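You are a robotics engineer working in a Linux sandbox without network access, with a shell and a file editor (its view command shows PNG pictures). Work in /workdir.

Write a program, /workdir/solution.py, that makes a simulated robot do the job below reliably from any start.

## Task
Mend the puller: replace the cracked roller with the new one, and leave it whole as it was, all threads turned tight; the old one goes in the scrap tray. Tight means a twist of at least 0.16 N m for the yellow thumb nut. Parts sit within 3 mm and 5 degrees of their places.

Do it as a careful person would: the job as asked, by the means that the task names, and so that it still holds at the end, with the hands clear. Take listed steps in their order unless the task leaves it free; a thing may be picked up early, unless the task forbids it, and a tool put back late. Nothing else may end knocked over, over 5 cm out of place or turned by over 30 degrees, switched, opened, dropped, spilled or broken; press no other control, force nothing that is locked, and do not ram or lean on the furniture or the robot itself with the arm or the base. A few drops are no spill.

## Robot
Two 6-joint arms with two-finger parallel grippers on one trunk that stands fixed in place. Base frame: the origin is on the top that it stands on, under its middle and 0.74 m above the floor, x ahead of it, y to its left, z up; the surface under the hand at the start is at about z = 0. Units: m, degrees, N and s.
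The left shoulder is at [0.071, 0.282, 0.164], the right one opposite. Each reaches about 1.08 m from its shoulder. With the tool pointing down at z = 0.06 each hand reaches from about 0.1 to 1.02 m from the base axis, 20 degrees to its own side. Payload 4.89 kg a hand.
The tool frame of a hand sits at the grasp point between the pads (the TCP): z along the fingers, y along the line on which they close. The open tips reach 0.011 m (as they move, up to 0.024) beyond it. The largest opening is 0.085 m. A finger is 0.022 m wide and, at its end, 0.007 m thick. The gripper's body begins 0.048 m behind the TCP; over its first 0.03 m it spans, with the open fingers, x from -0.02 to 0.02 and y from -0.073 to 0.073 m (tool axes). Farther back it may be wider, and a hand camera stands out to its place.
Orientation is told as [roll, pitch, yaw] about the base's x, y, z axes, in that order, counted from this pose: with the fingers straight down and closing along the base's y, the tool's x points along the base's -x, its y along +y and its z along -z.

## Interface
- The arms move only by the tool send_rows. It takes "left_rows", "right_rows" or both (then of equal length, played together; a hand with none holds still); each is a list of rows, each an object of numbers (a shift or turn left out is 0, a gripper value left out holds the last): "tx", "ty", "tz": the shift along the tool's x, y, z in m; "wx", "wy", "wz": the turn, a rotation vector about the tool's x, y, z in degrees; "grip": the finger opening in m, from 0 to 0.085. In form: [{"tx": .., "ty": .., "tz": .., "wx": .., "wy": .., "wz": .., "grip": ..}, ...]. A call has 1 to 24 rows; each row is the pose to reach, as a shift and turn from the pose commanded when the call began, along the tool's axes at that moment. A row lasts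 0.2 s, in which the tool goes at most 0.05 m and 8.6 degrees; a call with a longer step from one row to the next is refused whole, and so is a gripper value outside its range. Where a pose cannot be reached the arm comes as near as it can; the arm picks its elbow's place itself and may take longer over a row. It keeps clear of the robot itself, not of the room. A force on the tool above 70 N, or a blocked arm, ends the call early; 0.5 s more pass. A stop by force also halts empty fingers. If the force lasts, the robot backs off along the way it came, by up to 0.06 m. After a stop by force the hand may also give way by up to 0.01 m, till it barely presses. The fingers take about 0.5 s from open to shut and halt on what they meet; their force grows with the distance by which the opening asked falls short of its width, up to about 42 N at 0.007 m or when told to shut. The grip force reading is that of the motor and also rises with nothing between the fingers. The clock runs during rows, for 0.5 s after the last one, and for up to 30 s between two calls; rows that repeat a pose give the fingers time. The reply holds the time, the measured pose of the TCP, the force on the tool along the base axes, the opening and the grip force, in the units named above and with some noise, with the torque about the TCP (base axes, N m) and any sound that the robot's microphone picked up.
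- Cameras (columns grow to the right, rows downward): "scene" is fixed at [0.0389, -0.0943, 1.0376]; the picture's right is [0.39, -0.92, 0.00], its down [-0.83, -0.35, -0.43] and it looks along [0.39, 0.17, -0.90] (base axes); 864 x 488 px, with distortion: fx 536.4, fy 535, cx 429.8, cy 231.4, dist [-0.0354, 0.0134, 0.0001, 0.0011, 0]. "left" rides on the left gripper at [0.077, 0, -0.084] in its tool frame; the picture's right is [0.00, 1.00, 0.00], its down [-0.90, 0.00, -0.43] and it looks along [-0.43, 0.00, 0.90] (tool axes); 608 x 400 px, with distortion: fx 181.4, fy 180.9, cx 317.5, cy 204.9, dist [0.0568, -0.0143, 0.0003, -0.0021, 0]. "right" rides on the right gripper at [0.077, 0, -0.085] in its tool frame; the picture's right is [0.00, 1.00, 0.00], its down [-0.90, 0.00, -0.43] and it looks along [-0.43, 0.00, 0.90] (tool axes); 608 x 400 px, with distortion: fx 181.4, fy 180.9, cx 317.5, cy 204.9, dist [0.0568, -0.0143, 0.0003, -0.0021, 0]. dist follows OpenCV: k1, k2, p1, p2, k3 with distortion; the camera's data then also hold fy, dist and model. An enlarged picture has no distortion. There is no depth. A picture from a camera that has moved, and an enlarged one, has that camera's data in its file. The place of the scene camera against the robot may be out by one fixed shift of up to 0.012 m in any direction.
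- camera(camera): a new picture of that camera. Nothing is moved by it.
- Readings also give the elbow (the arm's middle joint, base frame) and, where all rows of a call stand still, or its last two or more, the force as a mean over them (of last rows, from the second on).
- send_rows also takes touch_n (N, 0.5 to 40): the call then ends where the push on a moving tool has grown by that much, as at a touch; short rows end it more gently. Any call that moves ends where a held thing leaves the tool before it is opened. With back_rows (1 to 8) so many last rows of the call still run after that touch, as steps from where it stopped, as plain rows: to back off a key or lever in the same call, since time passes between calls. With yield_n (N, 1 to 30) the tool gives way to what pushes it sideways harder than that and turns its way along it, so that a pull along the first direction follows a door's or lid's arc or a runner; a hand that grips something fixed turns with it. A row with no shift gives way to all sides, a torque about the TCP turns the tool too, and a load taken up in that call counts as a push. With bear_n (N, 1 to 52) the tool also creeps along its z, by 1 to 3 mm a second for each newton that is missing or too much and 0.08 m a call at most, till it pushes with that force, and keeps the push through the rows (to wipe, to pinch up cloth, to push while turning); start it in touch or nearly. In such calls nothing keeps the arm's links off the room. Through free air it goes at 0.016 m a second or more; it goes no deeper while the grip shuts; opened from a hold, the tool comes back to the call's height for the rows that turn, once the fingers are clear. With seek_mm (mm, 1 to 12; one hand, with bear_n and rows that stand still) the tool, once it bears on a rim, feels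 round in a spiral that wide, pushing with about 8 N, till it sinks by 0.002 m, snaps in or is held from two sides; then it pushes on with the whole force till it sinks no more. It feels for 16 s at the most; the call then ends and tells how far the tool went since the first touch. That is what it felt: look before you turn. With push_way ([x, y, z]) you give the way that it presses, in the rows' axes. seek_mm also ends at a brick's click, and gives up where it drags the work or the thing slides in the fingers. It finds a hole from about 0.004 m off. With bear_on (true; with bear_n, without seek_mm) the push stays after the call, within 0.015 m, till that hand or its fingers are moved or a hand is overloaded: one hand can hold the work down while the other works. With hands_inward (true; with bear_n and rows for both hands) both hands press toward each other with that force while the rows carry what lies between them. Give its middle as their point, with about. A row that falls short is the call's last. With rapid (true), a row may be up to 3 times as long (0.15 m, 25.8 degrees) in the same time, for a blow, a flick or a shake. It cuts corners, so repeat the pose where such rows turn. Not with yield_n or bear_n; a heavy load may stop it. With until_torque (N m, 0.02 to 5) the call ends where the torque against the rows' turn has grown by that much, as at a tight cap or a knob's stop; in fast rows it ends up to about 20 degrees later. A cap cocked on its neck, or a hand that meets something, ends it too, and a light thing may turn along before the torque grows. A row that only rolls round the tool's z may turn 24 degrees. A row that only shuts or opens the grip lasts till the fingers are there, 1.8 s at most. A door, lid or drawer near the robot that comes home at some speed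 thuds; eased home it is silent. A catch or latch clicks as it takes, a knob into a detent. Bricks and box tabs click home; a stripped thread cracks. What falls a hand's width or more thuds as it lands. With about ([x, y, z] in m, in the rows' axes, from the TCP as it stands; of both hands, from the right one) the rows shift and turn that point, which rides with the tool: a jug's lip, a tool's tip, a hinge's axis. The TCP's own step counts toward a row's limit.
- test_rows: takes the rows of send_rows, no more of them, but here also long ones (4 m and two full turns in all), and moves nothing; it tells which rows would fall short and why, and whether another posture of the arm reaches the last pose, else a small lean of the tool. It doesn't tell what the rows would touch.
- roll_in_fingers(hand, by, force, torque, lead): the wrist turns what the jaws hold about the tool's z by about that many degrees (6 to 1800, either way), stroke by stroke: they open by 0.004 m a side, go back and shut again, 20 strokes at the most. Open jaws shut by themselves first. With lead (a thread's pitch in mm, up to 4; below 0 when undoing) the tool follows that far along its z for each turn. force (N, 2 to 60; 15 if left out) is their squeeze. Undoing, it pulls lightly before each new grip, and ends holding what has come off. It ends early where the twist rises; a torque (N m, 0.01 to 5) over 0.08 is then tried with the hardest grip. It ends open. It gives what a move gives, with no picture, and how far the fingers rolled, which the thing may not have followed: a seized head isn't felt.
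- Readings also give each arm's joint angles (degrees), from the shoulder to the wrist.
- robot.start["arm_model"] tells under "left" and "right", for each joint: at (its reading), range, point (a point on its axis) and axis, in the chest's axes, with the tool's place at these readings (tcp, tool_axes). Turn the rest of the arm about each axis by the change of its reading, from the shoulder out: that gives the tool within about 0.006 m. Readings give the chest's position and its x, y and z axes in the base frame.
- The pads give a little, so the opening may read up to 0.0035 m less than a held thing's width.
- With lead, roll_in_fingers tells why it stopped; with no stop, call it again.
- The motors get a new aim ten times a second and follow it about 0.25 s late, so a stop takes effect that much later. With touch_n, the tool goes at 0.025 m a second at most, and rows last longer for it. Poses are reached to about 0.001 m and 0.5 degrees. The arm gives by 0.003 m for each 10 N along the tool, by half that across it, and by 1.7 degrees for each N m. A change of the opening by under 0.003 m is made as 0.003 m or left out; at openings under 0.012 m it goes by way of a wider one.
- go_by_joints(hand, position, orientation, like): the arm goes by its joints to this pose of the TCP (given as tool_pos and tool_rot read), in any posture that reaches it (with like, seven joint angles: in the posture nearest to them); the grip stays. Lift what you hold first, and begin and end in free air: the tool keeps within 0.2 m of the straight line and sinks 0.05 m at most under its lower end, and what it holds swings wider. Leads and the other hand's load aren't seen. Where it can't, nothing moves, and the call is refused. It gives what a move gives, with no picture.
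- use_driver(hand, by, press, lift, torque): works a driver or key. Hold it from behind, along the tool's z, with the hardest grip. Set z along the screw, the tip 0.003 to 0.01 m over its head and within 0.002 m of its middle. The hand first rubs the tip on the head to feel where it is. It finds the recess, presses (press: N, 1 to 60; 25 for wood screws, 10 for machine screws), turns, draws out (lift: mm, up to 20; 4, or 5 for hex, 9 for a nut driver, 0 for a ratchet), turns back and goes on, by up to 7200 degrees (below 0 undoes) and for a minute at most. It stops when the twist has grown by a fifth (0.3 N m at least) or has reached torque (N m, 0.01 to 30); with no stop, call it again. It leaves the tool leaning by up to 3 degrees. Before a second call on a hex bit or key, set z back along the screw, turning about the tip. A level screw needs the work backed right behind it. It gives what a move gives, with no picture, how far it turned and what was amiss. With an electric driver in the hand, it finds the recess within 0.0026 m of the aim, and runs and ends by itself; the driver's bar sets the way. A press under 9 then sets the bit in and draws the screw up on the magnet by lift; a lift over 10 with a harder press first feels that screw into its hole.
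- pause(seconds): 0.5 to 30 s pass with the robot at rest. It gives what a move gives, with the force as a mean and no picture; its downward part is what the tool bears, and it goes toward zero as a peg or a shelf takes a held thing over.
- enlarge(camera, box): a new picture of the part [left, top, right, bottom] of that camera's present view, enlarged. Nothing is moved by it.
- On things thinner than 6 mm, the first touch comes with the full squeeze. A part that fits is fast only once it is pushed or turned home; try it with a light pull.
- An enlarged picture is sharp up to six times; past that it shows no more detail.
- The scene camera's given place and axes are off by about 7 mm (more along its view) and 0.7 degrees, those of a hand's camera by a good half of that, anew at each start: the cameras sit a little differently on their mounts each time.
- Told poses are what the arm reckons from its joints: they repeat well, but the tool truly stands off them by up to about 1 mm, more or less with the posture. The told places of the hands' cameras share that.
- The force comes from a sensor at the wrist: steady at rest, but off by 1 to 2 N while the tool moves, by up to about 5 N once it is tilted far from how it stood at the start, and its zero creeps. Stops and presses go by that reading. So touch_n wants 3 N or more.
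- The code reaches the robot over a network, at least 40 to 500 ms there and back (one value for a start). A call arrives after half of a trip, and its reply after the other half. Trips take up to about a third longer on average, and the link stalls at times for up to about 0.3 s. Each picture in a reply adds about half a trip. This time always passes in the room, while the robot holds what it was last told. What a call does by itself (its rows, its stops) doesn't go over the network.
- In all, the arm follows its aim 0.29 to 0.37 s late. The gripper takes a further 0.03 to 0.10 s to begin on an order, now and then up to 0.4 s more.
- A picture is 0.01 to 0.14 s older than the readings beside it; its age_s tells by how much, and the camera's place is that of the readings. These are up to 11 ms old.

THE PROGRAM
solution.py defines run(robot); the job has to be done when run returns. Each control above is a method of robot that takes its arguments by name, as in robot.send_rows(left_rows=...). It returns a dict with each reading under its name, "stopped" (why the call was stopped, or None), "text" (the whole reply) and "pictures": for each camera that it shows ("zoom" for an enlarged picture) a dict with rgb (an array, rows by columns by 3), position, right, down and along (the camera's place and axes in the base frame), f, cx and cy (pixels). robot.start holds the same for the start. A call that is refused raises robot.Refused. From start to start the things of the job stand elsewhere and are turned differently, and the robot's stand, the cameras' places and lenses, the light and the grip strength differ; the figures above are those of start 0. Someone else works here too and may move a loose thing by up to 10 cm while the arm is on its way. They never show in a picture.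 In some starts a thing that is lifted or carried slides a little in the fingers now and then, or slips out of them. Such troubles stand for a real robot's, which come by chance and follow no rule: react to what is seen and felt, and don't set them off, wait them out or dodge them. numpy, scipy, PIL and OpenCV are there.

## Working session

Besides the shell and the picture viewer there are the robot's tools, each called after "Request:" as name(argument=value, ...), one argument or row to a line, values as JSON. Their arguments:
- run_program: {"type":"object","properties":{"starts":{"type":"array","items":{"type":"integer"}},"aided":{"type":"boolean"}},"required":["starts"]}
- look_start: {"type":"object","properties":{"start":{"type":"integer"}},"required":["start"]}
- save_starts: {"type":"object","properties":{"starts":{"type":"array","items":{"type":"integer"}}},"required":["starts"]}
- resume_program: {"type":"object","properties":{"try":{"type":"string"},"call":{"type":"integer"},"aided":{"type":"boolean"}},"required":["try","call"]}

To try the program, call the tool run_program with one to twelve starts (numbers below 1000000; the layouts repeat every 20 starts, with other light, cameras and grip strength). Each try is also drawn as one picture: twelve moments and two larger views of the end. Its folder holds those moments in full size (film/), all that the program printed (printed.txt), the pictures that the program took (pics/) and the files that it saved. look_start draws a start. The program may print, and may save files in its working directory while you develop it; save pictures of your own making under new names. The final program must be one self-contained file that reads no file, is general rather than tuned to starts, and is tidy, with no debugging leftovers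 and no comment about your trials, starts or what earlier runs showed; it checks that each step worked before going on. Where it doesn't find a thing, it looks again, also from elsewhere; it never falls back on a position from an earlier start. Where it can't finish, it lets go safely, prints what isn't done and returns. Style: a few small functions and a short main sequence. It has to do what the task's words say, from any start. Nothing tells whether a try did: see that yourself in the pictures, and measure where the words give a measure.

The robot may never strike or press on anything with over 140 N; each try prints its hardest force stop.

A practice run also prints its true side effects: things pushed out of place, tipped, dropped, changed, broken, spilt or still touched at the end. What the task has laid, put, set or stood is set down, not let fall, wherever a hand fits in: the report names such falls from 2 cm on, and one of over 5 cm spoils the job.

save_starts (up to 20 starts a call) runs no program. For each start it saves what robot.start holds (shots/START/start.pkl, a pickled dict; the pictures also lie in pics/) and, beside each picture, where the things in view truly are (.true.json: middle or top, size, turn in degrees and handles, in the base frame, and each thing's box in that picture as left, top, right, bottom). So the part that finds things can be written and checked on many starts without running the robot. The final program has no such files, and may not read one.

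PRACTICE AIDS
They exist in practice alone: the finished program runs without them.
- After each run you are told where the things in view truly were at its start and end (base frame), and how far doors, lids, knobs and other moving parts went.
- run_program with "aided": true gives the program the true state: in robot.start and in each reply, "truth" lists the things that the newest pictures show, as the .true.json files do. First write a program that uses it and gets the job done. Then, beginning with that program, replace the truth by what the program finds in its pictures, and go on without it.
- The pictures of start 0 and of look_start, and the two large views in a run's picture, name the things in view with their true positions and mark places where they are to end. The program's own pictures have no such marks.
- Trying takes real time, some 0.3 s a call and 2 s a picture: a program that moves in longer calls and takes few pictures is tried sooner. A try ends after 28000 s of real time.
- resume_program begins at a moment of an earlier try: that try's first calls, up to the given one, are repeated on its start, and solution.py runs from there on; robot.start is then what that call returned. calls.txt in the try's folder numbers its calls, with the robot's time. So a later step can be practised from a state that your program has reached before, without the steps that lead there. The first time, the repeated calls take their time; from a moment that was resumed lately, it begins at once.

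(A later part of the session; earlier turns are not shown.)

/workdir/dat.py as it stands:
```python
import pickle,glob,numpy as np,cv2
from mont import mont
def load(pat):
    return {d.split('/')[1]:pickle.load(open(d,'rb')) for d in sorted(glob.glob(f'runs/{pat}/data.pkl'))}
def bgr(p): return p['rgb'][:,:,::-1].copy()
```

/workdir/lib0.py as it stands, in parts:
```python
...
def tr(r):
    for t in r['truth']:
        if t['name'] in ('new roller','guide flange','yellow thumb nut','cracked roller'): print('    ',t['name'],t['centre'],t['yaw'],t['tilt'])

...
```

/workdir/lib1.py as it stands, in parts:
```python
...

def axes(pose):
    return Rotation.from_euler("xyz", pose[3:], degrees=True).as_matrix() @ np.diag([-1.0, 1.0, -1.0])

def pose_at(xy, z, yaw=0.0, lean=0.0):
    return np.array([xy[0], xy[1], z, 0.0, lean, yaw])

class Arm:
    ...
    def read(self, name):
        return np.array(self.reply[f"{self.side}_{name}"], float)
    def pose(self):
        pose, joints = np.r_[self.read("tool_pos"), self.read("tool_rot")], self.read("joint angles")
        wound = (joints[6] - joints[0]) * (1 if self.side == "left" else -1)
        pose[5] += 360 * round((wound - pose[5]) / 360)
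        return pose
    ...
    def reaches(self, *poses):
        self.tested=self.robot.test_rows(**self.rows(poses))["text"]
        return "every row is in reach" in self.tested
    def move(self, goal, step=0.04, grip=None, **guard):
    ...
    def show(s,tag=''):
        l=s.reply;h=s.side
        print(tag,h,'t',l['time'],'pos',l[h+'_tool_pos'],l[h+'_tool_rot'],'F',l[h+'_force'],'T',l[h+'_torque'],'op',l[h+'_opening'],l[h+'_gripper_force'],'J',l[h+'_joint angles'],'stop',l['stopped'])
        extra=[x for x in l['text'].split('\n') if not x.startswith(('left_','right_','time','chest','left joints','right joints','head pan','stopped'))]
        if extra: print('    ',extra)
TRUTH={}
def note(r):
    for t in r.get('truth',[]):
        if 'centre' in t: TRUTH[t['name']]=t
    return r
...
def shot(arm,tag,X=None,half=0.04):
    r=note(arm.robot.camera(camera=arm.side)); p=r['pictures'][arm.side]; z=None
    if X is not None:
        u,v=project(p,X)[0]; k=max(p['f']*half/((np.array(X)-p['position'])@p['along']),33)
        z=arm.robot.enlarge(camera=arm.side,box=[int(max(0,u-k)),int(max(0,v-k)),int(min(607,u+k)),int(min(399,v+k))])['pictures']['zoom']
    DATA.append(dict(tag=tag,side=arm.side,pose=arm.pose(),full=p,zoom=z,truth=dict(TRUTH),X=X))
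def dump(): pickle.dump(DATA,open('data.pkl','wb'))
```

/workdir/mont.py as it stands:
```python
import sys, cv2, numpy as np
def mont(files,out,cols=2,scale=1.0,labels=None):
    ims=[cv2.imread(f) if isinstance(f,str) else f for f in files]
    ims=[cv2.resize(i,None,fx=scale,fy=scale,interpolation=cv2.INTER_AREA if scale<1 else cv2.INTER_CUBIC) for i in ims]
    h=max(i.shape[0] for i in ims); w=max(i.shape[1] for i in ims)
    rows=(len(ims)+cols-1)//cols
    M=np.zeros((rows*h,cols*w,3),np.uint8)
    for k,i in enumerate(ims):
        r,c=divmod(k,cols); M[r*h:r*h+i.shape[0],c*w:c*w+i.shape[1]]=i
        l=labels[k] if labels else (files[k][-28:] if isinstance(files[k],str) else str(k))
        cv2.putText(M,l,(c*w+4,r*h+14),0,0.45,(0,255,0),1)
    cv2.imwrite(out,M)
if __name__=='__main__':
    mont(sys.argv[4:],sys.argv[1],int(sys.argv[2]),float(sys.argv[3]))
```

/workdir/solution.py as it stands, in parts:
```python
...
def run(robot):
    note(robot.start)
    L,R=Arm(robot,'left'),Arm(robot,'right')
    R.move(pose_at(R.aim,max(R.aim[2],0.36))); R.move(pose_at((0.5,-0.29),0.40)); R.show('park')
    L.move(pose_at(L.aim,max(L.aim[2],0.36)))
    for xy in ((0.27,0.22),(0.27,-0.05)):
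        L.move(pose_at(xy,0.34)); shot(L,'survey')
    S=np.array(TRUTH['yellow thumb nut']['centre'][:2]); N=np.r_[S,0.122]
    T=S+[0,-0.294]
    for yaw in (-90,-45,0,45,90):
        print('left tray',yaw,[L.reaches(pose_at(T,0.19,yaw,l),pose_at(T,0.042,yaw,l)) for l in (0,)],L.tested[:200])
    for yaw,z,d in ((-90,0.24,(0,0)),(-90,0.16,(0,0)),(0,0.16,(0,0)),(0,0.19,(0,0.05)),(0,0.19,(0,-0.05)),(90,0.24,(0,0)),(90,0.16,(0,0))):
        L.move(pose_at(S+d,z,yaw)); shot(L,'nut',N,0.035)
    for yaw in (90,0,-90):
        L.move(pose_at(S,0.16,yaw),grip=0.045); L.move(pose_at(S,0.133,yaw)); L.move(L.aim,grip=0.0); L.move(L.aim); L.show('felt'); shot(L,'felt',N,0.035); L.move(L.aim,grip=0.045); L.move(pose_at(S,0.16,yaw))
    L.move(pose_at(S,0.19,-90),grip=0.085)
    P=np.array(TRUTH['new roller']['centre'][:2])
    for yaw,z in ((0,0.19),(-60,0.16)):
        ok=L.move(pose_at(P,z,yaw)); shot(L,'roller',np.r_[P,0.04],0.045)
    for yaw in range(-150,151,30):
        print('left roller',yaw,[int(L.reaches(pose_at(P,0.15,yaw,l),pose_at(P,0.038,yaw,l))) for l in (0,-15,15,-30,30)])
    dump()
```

View /workdir/v/a.png

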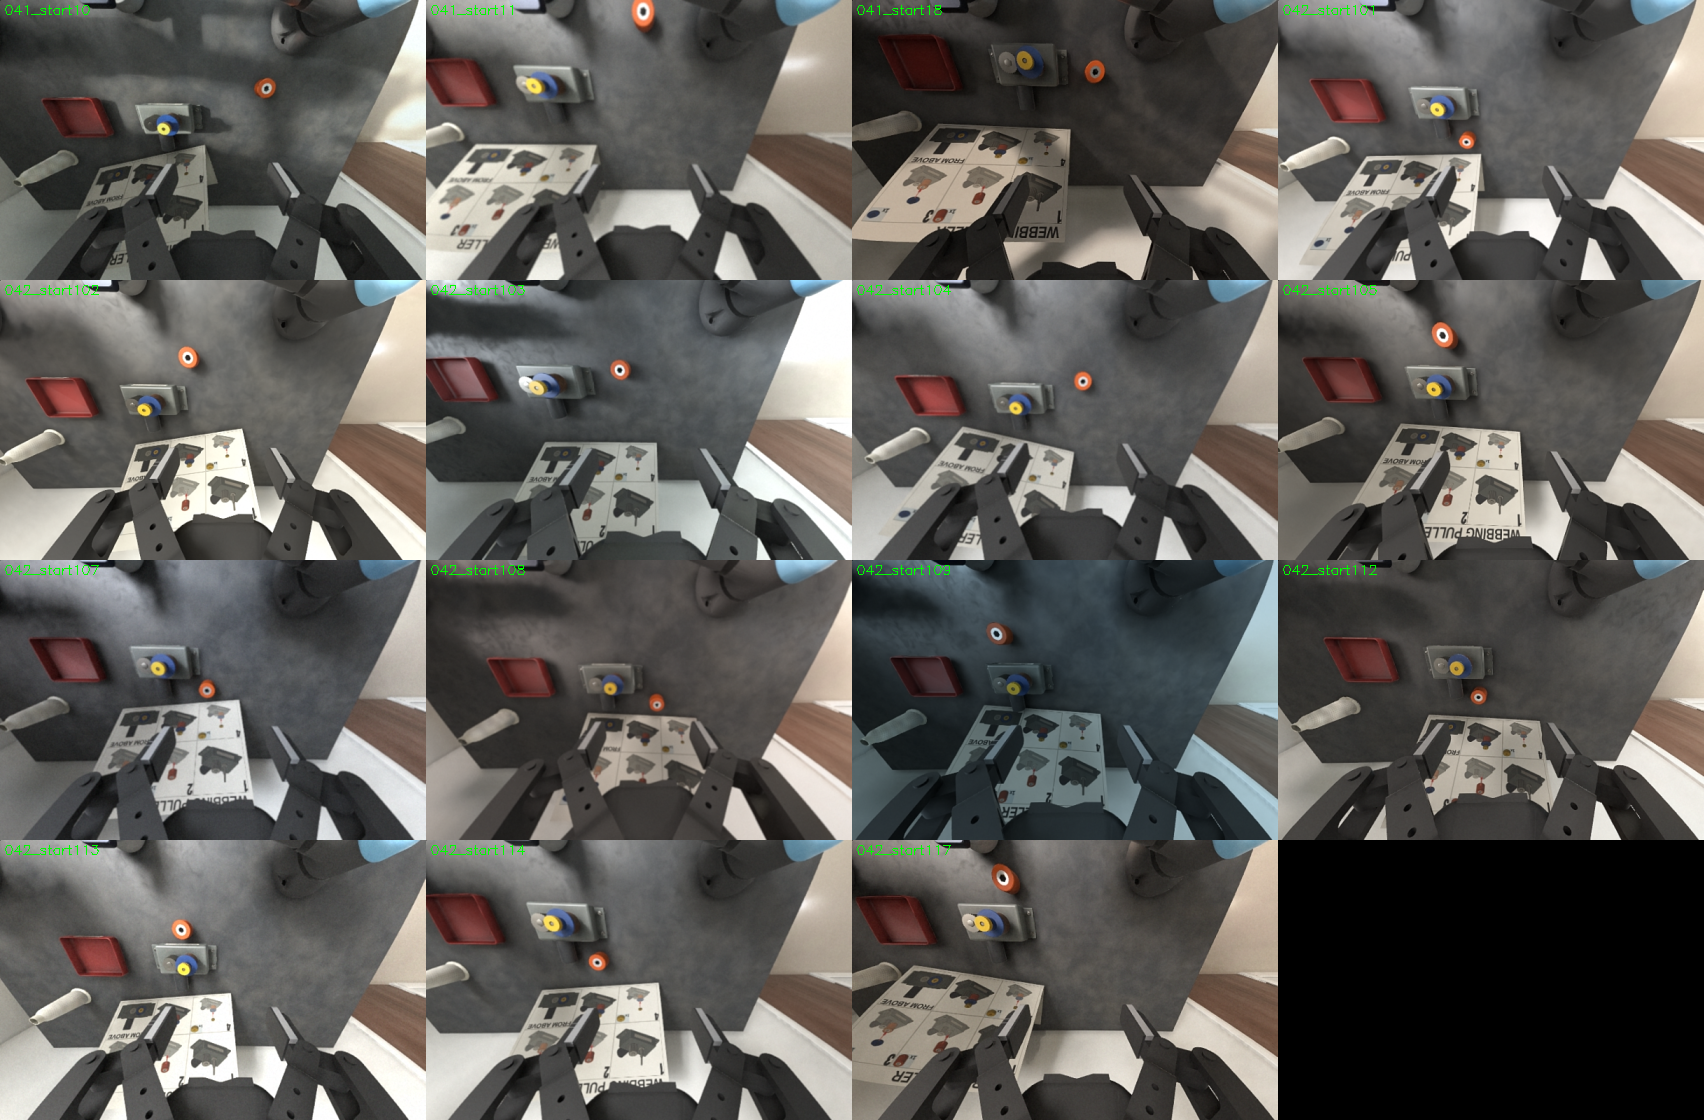

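```bash
cd /workdir && python3 -c "
from dat import *
D=load('04[12]_*')
ks=list(D)
ims=[];lb=[]
for k in ks[:8]:
    for j in (2,3,4,6,7,8,10): ims.append(bgr(D[k][j]['zoom'])[:,90:520]); lb.append(k[4:]+' '+str(j))
mont(ims,'v/a.png',7,0.5,lb)
ims=[];lb=[]
for k in ks:
    for j in (12,13): ims.append(bgr(D[k][j]['zoom'])[:,90:520]); lb.append(k[4:]+' '+str(j))
mont(ims,'v/b.png',6,0.6,lb)
"
```

```text
(no output)
```

View /workdir/v/a.png

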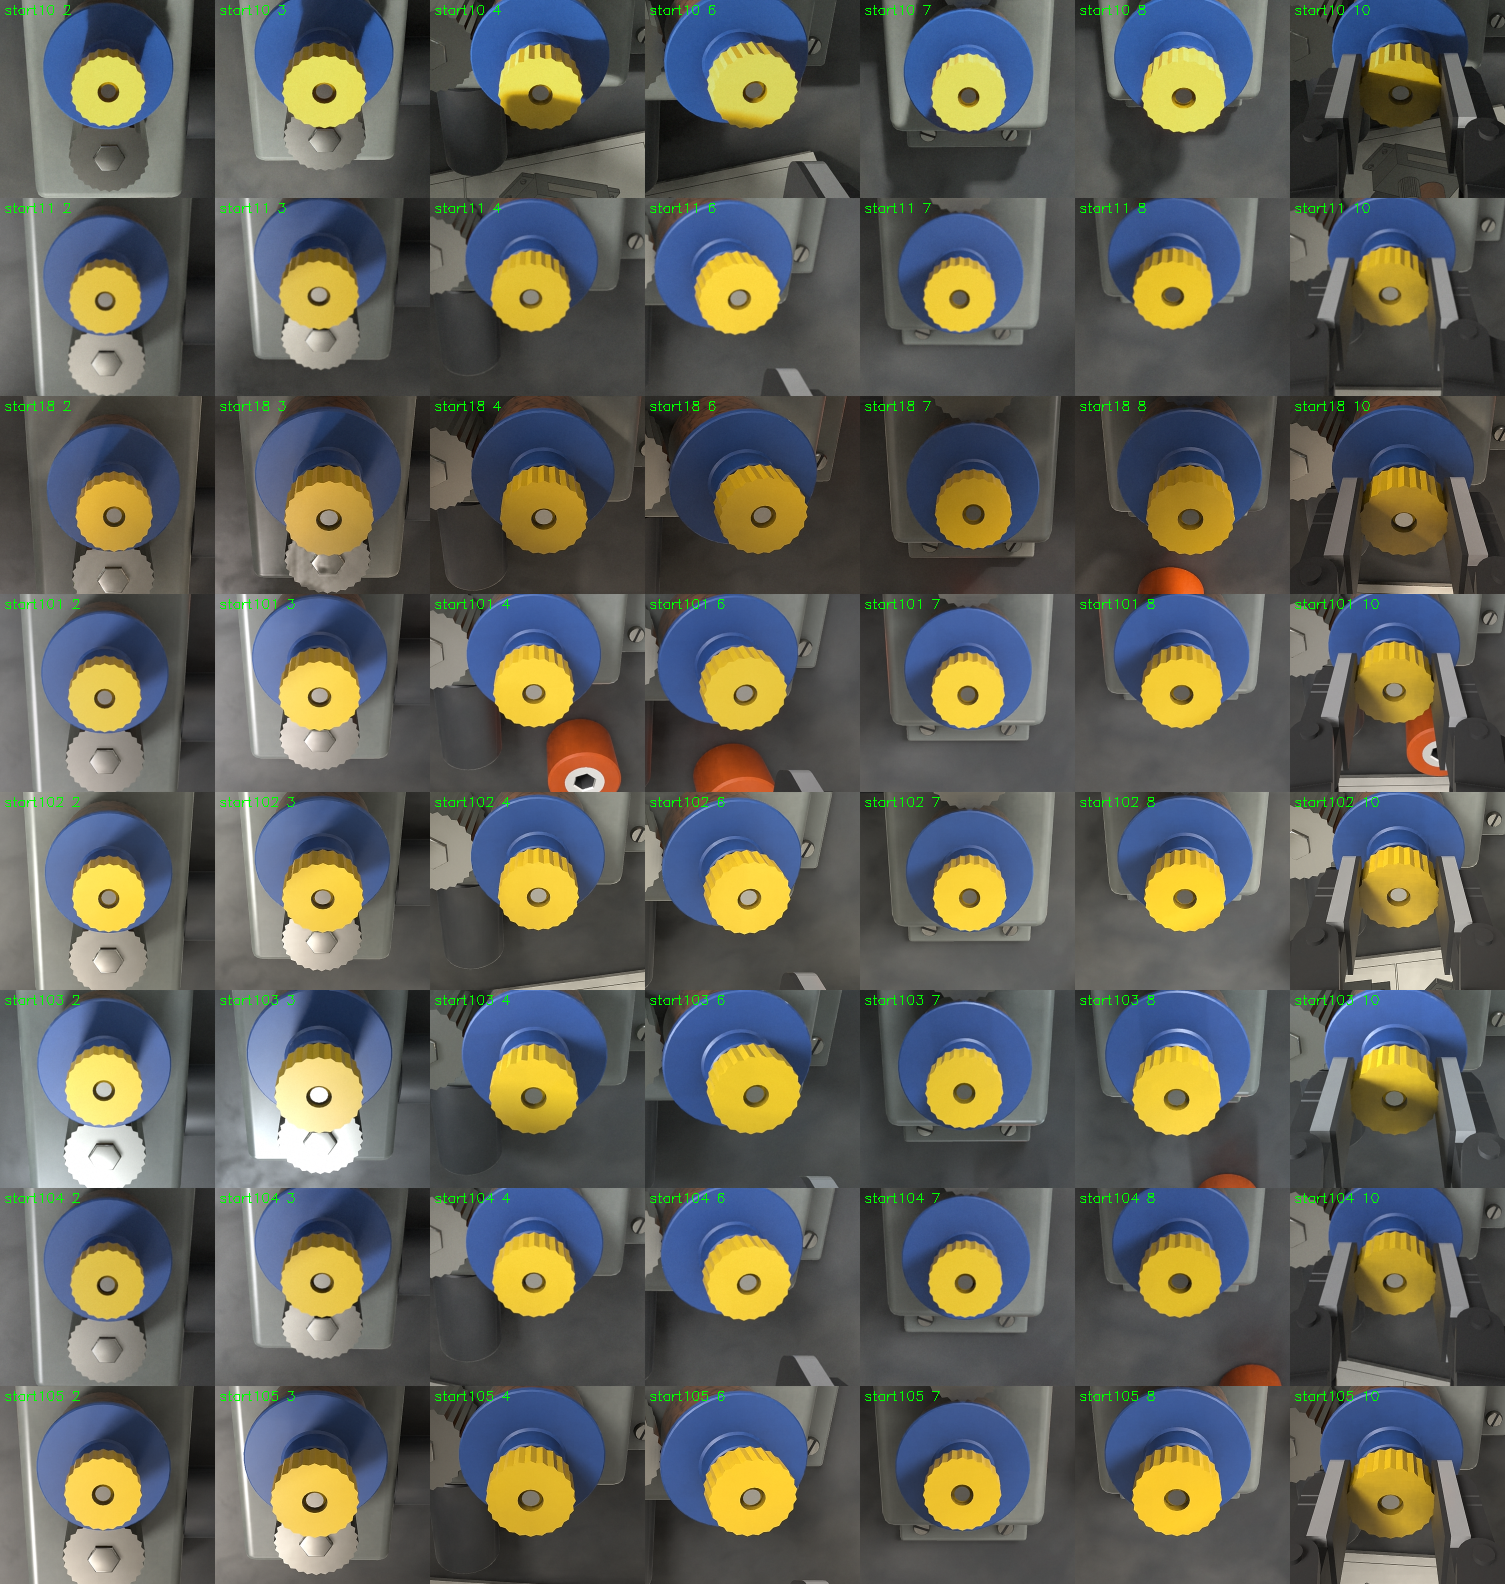

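View /workdir/v/b.png

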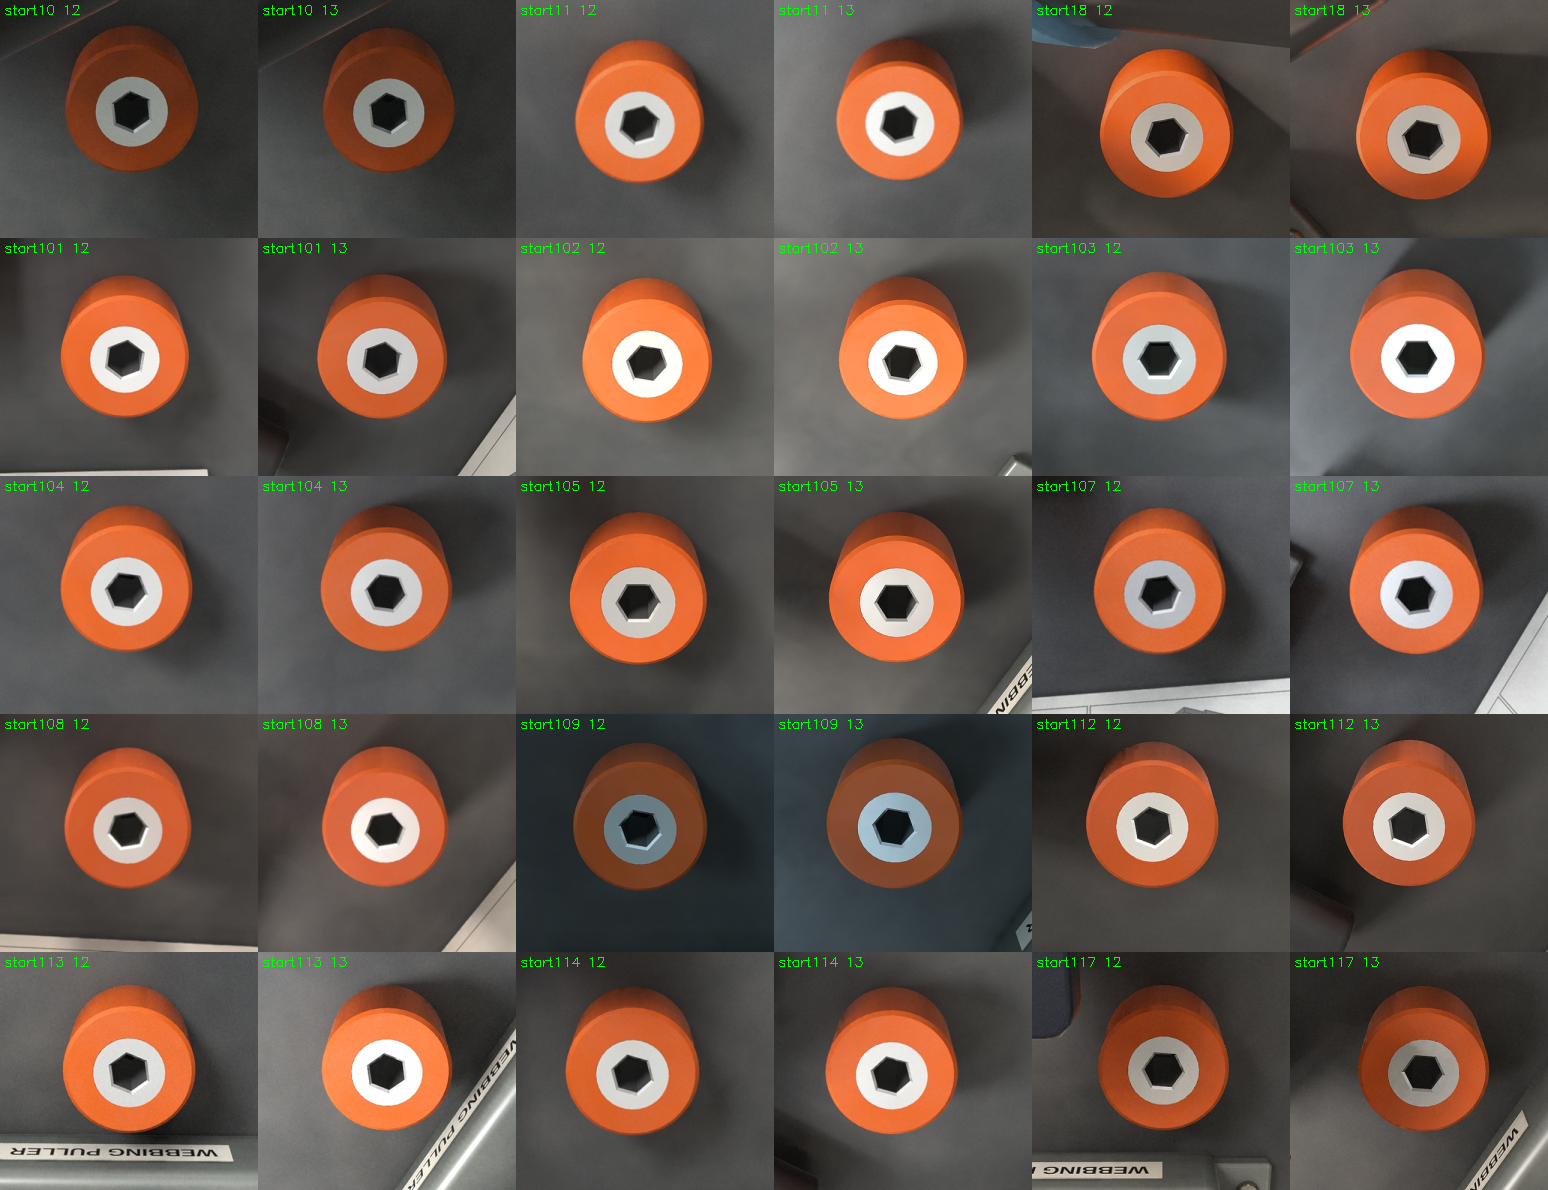

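```bash
cd /workdir && cat > vis0.py <<'EOF'
import numpy as np, cv2
from scipy import ndimage
def project(p,X):
    X=np.asarray(X,float); c=(X-p['position'])@np.array([p['right'],p['down'],p['along']]).T
    x,y=np.moveaxis(c[...,:2]/np.maximum(c[...,2:],1e-3),-1,0); r=np.minimum(x*x+y*y,4.5)
    k1,k2,p1,p2,k3=p.get('dist',[0]*5); s=1+r*(k1+r*(k2+r*k3))
    return np.stack([p['f']*(x*s+2*p1*x*y+p2*(r+2*x*x))+p['cx'],p.get('fy',p['f'])*(y*s+p1*(r+2*y*y)+2*p2*x*y)+p['cy']],-1)
def sample(img,p,X,fill=np.nan):
    uv=project(p,X).astype(np.float32)
    return cv2.remap(img.astype(np.float32),uv[...,0],uv[...,1],cv2.INTER_LINEAR,borderValue=[fill]*4)
def grid(c,half,res):
    t=np.arange(-half,half+res/2,res); X,Y=np.meshgrid(t+c[0],t+c[1],indexing='ij')
    return np.stack([X,Y,np.full_like(X,c[2])],-1)
EOF
python3 -c "
from dat import *; from vis0 import *
D=load('04[12]_*')
ims=[];lb=[]
for k in D:
    G=grid((0.25,0.05,0),0.36,0.002); E=[]
    for j in (0,1):
        p=D[k][j]['full']; l=np.log(cv2.GaussianBlur(p['rgb'].astype(np.float32),(0,0),0.8)+15)
        g=np.hypot(cv2.Sobel(l,-1,1,0),cv2.Sobel(l,-1,0,1)).max(2)/8
        E.append(np.nan_to_num(sample(g,p,G),nan=1)>0.05)
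    o=np.nan_to_num(sample(p['rgb'],p,G))[:,:,::-1].astype(np.uint8).copy()
    d=[ndimage.distance_transform_edt(~e)*0.002 for e in E]
    m=np.maximum(*d)<0.006
    o[E[0]]=(0,128,0); o[E[1]]=(128,0,0); o[m]=(0,0,255)
    ims.append(o[::-1,::-1].copy()); lb.append(k)
mont(ims,'v/a.png',5,0.9,lb)
"
```

```text
(no output)
```

View /workdir/v/a.png

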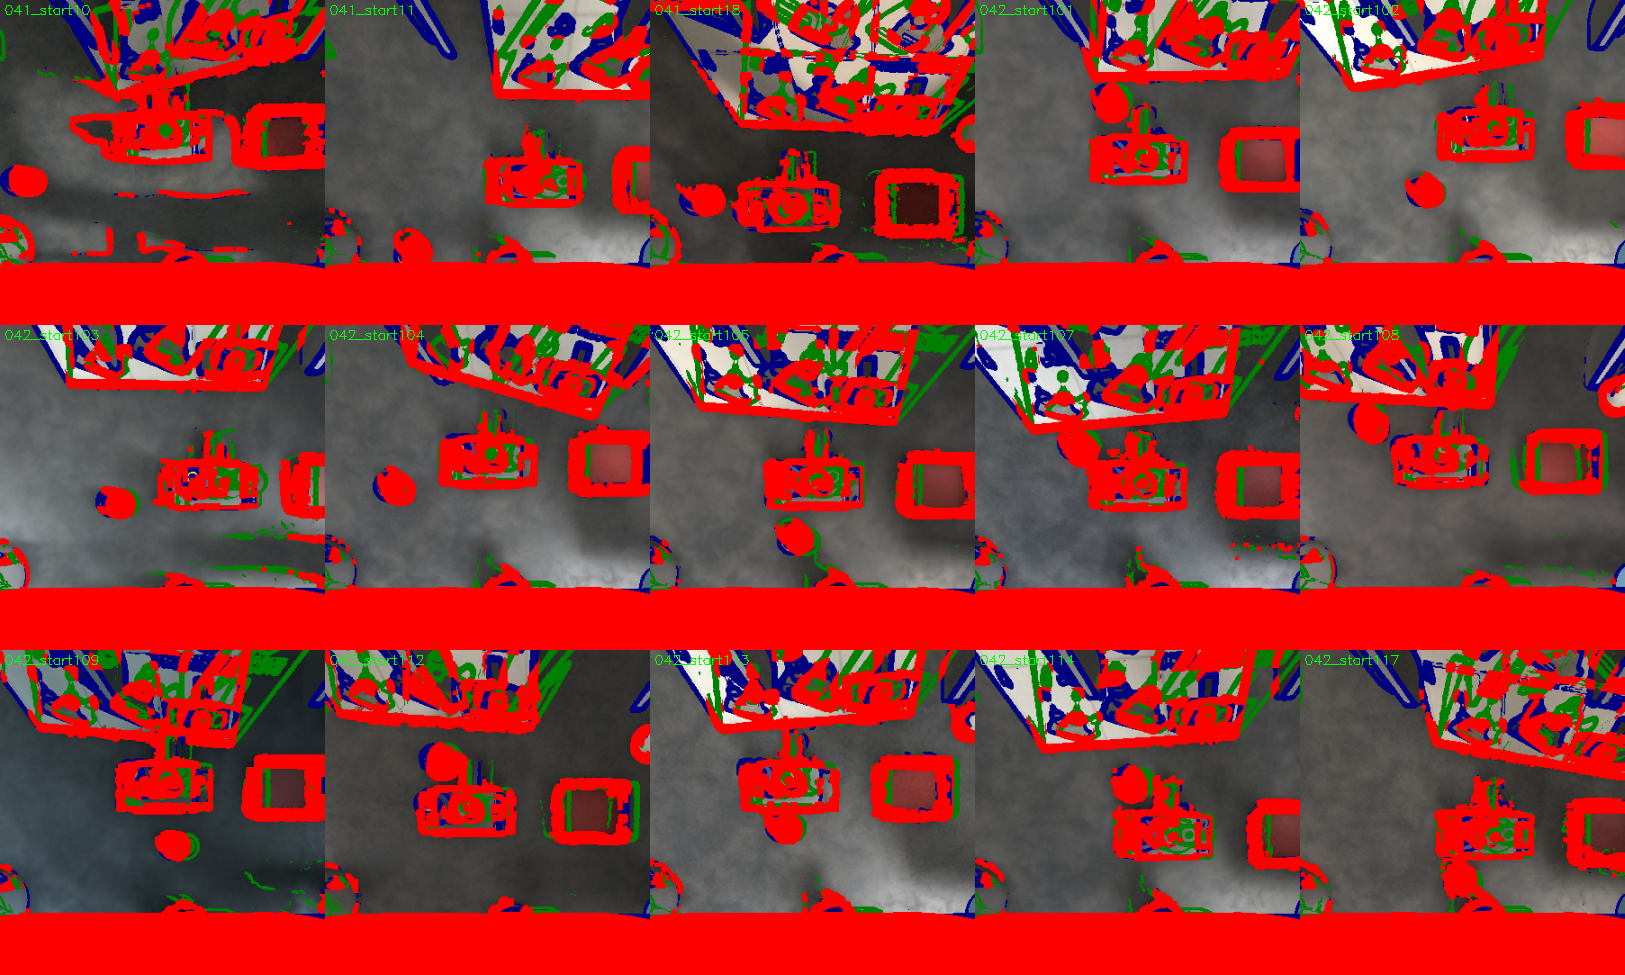

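```bash
cd /workdir && python3 - <<'EOF'
s=open('lib1.py').read()
s=s.replace("        print(tag,h,","        log(tag,h,").replace("if extra: print('    ',extra)","if extra: log('    ',extra)")
s=s.replace("def axes(pose):","def log(*a):\n    with open('log.txt','a') as f: print(*a,file=f)\n\ndef axes(pose):")
s=s[:s.index('def project(p,X)')]+open('vis0.py').read()+s[s.index('DATA=[]'):].replace('project(p,X)[0]','project(p,X)')
s=s.replace("truth=dict(TRUTH),X=X))","truth=dict(TRUTH),X=X,opening=float(arm.read('opening'))))\n    return p")
open('lib2.py','w').write(s)
EOF
cat > body.py <<'EOF'
from collections import namedtuple
import traceback
Part=namedtuple('Part','name height radius width hold seat')
NUT=Part('yellow thumb nut',.016,.015,.030,.027,.106)
FLANGE=Part('guide flange',.016,.029,.025,.0295,.090)
NEW=Part('new roller',.04,.025,.05,.038,.05)
OLD=Part('cracked roller',.04,.025,.05,.038,.05)
TRAVEL=0.19
class Lost(Exception): pass
def T(part): 
    t=TRUTH[part.name]; return t['centre'],t['yaw'],t['tilt']
def base(part): return np.array(TRUTH[part.name]['centre'])-[0,0,part.height/2]
def must(ok,what):
    if not ok: raise Lost(what)
def rise(arm,z,**kw):
    g=arm.aim.copy(); g[2]=z; return arm.move(g,**kw)
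def grip(arm,w):
    arm.move(arm.aim,grip=w)
def park(arm):
    rise(arm,max(arm.aim[2],TRAVEL))
    s=1 if arm.side=='left' else -1
    arm.move(pose_at((0.33,s*0.2),max(arm.aim[2],0.3)))
    rise(arm,0.38); arm.move(pose_at((0.5,s*0.29),0.40))
def survey(arm):
    G=grid((0.25,0.05,0),0.36,0.004); d=[]
    rise(arm,max(arm.aim[2],0.34))
    for xy in ((0.30,0.22),(0.30,-0.05)):
        arm.move(pose_at(xy,0.34,0,15)); p=shot(arm,'survey')
        l=np.log(cv2.GaussianBlur(p['rgb'].astype(np.float32),(0,0),0.8)+15)
        g=np.hypot(cv2.Sobel(l,-1,1,0),cv2.Sobel(l,-1,0,1)).max(2)/8
        d.append(ndimage.distance_transform_edt(sample(g,p,G,1)<0.05)*0.004)
    return G[np.max(d,0)<0.005][:,:2]
def gap(P,clutter): return np.linalg.norm(np.reshape(P,(-1,1,2))-clutter,axis=2).min(1)
def grip_pose(part,at,yaw,lean):
    p=pose_at(at,at[2]+part.hold-0.016+0.008*abs(np.sin(np.radians(lean))),yaw,lean)
    p[:3]-=0.016*axes(p)[:,2]; return p
def up(p,z): q=p.copy(); q[2]=z; return q
def choose(arm,part,at,clutter,yaws=range(-150,121,15)):
    c=clutter[np.linalg.norm(clutter-at[:2],axis=1)>part.radius+0.02]; opts=[]
    for lean in (0,15,-15,30,-30):
        for yaw in yaws:
            p=grip_pose(part,at,yaw,lean); w=part.width/2+0.02
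            pts=p[:3]+np.array([[0,w,.01],[0,-w,.01],[.085,0,-.085],[0,.06,-.05],[0,-.06,-.05]])@axes(p).T
            room=min((gap(pts[:,:2],c)+[0,0,-0.005,0.01,0.01]).min(),0.035)
            opts.append((room-abs(lean)*0.001-abs(yaw-arm.aim[5])*2e-5,room,p))
    opts.sort(key=lambda o:-o[0])
    for k,(s,room,p) in enumerate(opts):
        if arm.reaches(up(p,TRAVEL),p,up(p,p[2]-0.01)): log('chose',part.name,p,'room',room,'rank',k); return p
    raise Lost('no grip')
def spot(arm,S,clutter):
    G=grid((S[0],S[1],0),0.2,0.02)[...,:2].reshape(-1,2)
    sc=np.minimum(gap(G,clutter),0.08)-0.1*np.linalg.norm(G-S,axis=1)
    for i in np.argsort(-sc):
        if all(arm.reaches(pose_at(G[i],TRAVEL,y),pose_at(G[i],0.015,y)) for y in (-90,0)): log('spot',G[i],gap(G[i],clutter)); return np.r_[G[i],0]
def go(arm,p,**kw):
    if arm.aim[2]<TRAVEL-0.002: must(rise(arm,TRAVEL),'rise')
    must(arm.move(up(p,TRAVEL),**kw),'travel')
def held(arm,part,tag):
    p=arm.pose(); X=p[:3]+[0,0,part.height-part.hold]
    shot(arm,'held '+part.name+' '+tag,X,part.radius+0.015)
    log('held',tag,part.name,T(part),'rel',np.round((base(part)+[0,0,part.hold]-p[:3])@axes(p)*1000,1),'op',arm.read('opening'),arm.read('gripper_force'))
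def pick(arm,part,p,at):
    go(arm,p,grip=part.width+0.018)
    must(arm.move(up(p,p[2]+0.045)),'hover')
    shot(arm,'hover '+part.name,at+[0,0,part.height],part.radius+0.015); log('hover',T(part))
    if np.linalg.norm(base(part)-at)>0.004: log('MOVED',part.name,at,base(part)); raise Lost('moved')
    must(arm.move(p,step=0.005,touch_n=12),'descend'); grip(arm,0); arm.show('gripped')
    must(abs(arm.read('opening')-part.width)<0.004,'missed')
    held(arm,part,'gripped')
    must(rise(arm,TRAVEL,step=0.015),'lift'); held(arm,part,'lifted')
def fetch(arm,part,clutter):
    for k in range(4):
        try:
            at=base(part); at[2]=0; p=choose(arm,part,at,clutter); pick(arm,part,p,at); return p
        except Lost as e:
            if str(e)!='moved': raise
            rise(arm,TRAVEL); clutter=survey(arm)
def put(arm,part,p,force=4,start=0.012):
    go(arm,p); held(arm,part,'carried')
    must(arm.move(up(p,p[2]+start)),'lower'); held(arm,part,'lowered')
    arm.move(up(p,p[2]-0.004),step=0.004,touch_n=force); arm.show('down'); held(arm,part,'down')
    log('depth err',arm.pose()[2]-p[2])
    must(abs(arm.pose()[2]-p[2])<0.004,'jam')
def release(arm,part):
    grip(arm,part.width+0.016); rise(arm,arm.aim[2]+0.04); shot(arm,'left '+part.name,base(part)+[0,0,part.height],part.radius+0.015); log('released',T(part)); rise(arm,TRAVEL)
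def roll(arm,**kw):
    for k in range(6):
        arm.reply=arm.robot.roll_in_fingers(hand=arm.side,**kw); arm.aim=arm.pose(); arm.show('roll')
        if arm.reply['stopped']: return arm.reply['stopped']
def settle(arm,p,tol=0.00015):
    y=axes(p)[:,1]; off=np.zeros(6); E=[]
    for k in range(12):
        arm.move(p+off); e=(p-arm.pose())[:3]@y; E.append(round(e*1000,2))
        if abs(e)<=tol: break
        off[:3]+=0.4*e*y; arm.move(p+off+np.r_[y*0.002*(-1)**k,0,0,0])
    log('settle',E)
def job(robot,L,R):
    rise(R,max(R.aim[2],0.38)); R.move(pose_at((0.5,-0.29),0.40))
    clutter=survey(L); S=base(NUT)[:2]; at=lambda part:np.r_[S,part.seat]
    spots=[]
    for k in range(2):
        spots.append(spot(L,S,clutter)); clutter=np.r_[clutter,spots[-1][:2]+0.025*np.array([[np.cos(a),np.sin(a)] for a in range(7)])]
    p=grip_pose(NUT,at(NUT),0,0); go(L,p,grip=0.045); shot(L,'nut',at(NUT)+[0,0,0.016]); L.move(p)
    roll(L,by=-1800,force=35,lead=-1.25); held(L,NUT,'off')
    must(rise(L,TRAVEL,step=0.015),'lift'); held(L,NUT,'lifted')
    put(L,NUT,grip_pose(NUT,spots[0],-45,0)); release(L,NUT)
    pick(L,FLANGE,grip_pose(FLANGE,at(FLANGE),-45,0),at(FLANGE)); put(L,FLANGE,grip_pose(FLANGE,spots[1],-45,0)); release(L,FLANGE)
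    L.move(pose_at(S,0.17,-90),grip=0.085); shot(L,'oldhex',np.r_[S,0.09],0.04); L.move(pose_at(S,0.17,0)); shot(L,'oldhex',np.r_[S,0.09],0.04)
    park(L)
    R.move(pose_at((0.33,-0.2),0.38)); shot(R,'tray'); tray=np.r_[TRUTH['scrap tray']['centre'][:2],0.004]
    R.move(pose_at((0.33,-0.2),0.25))
    for lean,yaw in [(l,y) for l in (0,15,30) for y in (90,60,120,30)]:
        q=grip_pose(OLD,tray,yaw,-lean)
        if R.reaches(up(q,TRAVEL),q,up(q,q[2]-0.01)): break
    log('tray pose',q)
    pick(R,OLD,grip_pose(OLD,at(OLD),90,-lean),at(OLD)); put(R,OLD,q); release(R,OLD); park(R)
    L.move(pose_at((0.33,0.2),0.38)); L.move(pose_at((0.33,0.2),0.25))
    L.move(pose_at(S,0.17,-90),grip=0.085); shot(L,'bare',np.r_[S,0.09],0.04)
    p=fetch(L,NEW,clutter)
    if p[4]:
        s=spot(L,S,clutter); put(L,NEW,grip_pose(NEW,s,p[5],p[4])); release(L,NEW); p=fetch(L,NEW,clutter)
    go(L,pose_at(S,0,-90)); held(L,NEW,'hex'); yaw=-90+(30-T(NEW)[1]+30)%60-30
    p=grip_pose(NEW,at(NEW),yaw,0); p[:2]-=(base(NEW)-L.pose()[:3])[:2]*0
    put(L,NEW,p,15,0.075); release(L,NEW)
    fetch(L,FLANGE,clutter); put(L,FLANGE,grip_pose(FLANGE,at(FLANGE),-90,0),15,0.036); grip(L,0.04)
    for yaw in (0,-90):
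        p=grip_pose(FLANGE,at(FLANGE),yaw,0); p[2]+=0.002; settle(L,p); grip(L,0); L.show('centre'); grip(L,0.04); shot(L,'centred',np.r_[S,0.11],0.03)
    release(L,FLANGE)
    fetch(L,NUT,clutter); put(L,NUT,grip_pose(NUT,at(NUT)+[0,0,0.0075],-90,0),4,0.014)
    roll(L,by=1800,force=30,lead=1.25,torque=0.25)
    grip(L,0); y=L.aim[5]; tq=[]
    for d in (0,-2,-4,-6,-9,-12,-9,-6,-4,-2,0,2,4,6,4,2,0,-2,-4,-6,-9,-12):
        g=L.aim.copy(); g[5]=y+d; L.move(g); L.reply=robot.pause(seconds=0.5); tq.append((d,float(L.read('torque')[2])))
    log('torques',tq); release(L,NUT); park(L)
def run(robot):
    note(robot.start)
    L,R=Arm(robot,'left'),Arm(robot,'right')
    try: job(robot,L,R)
    except Exception as e:
        log(traceback.format_exc()); print('ENDED',repr(e))
        for a in (L,R):
            a.show('end'); a.reply=robot.pause(seconds=1); shot(a,'end')
        note(robot.camera(camera='scene')); log([T(p) for p in (NUT,FLANGE,OLD,NEW)])
    dump()
EOF
cat lib2.py body.py > solution.py; python3 -m py_compile solution.py
```

```text
(no output)
```

Request:
run_program(
  starts=[10,11],
  aided=true,
)

```text
start 10: the program ran to its end; ended at 754 s after 327 calls; force stops 0; side effects: none; picture: runs/043_start10/film.png
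truly, at the start (base frame, m): new roller middle [0.213, 0.344, 0.02], turned 154.0 degrees; guide flange middle [0.3, 0.074, 0.098], turned -90.0 degrees; yellow thumb nut middle [0.3, 0.074, 0.114], turned -90.0 degrees; cracked roller middle [0.3, 0.074, 0.07], turned -90.0 degrees; scrap tray top [0.3, -0.22, 0.004], turned 90.0 degrees; leaflet middle [0.545, -0.027, 0.133], turned -77.0 degrees; thread cone middle [0.453, -0.35, 0.068], turned 3.0 degrees
truly, at the end (base frame, m): new roller middle [0.3, 0.074, 0.07], turned 90.0 degrees; guide flange middle [0.3, 0.074, 0.098], turned 154.0 degrees; yellow thumb nut middle [0.3, 0.074, 0.114], turned -126.0 degrees; cracked roller middle [0.3, -0.22, 0.024], turned -90.0 degrees; scrap tray top [0.3, -0.22, 0.004], turned 90.0 degrees; thread cone middle [0.453, -0.35, 0.068], turned 3.0 degrees; leaflet middle [0.545, -0.027, 0.133], turned -77.0 degrees; scrap tray middle [0.3, -0.22, 0.015], turned -90.0 degrees

start 11: the program ran to its end; ended at 282 s after 107 calls; force stops 0; side effects: wp worn is still touched; picture: runs/043_start11/film.png
truly, at the start (base frame, m): new roller middle [0.05, 0.21, 0.02], turned -44.0 degrees; guide flange middle [0.2, -0.026, 0.098], turned -90.0 degrees; yellow thumb nut middle [0.2, -0.026, 0.114], turned -90.0 degrees; cracked roller middle [0.2, -0.026, 0.07], turned -90.0 degrees; scrap tray top [0.2, -0.32, 0.004], turned 90.0 degrees; leaflet middle [0.496, -0.183, 0.133], turned -90.0 degrees; thread cone middle [0.353, -0.45, 0.068], turned 3.0 degrees
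truly, at the end (base frame, m): new roller middle [0.05, 0.21, 0.02], turned -44.0 degrees; guide flange middle [0.34, 0.092, 0.008], turned -89.0 degrees; yellow thumb nut middle [0.199, 0.133, 0.008], turned -132.0 degrees; cracked roller middle [0.2, -0.173, 0.169], turned -119.0 degrees; scrap tray top [0.2, -0.32, 0.004], turned 90.0 degrees; scrap tray middle [0.2, -0.32, 0.015], turned -90.0 degrees; leaflet middle [0.496, -0.183, 0.133], turned -90.0 degrees; thread cone middle [0.353, -0.45, 0.068], turned 3.0 degrees
ENDED Lost('travel')
```

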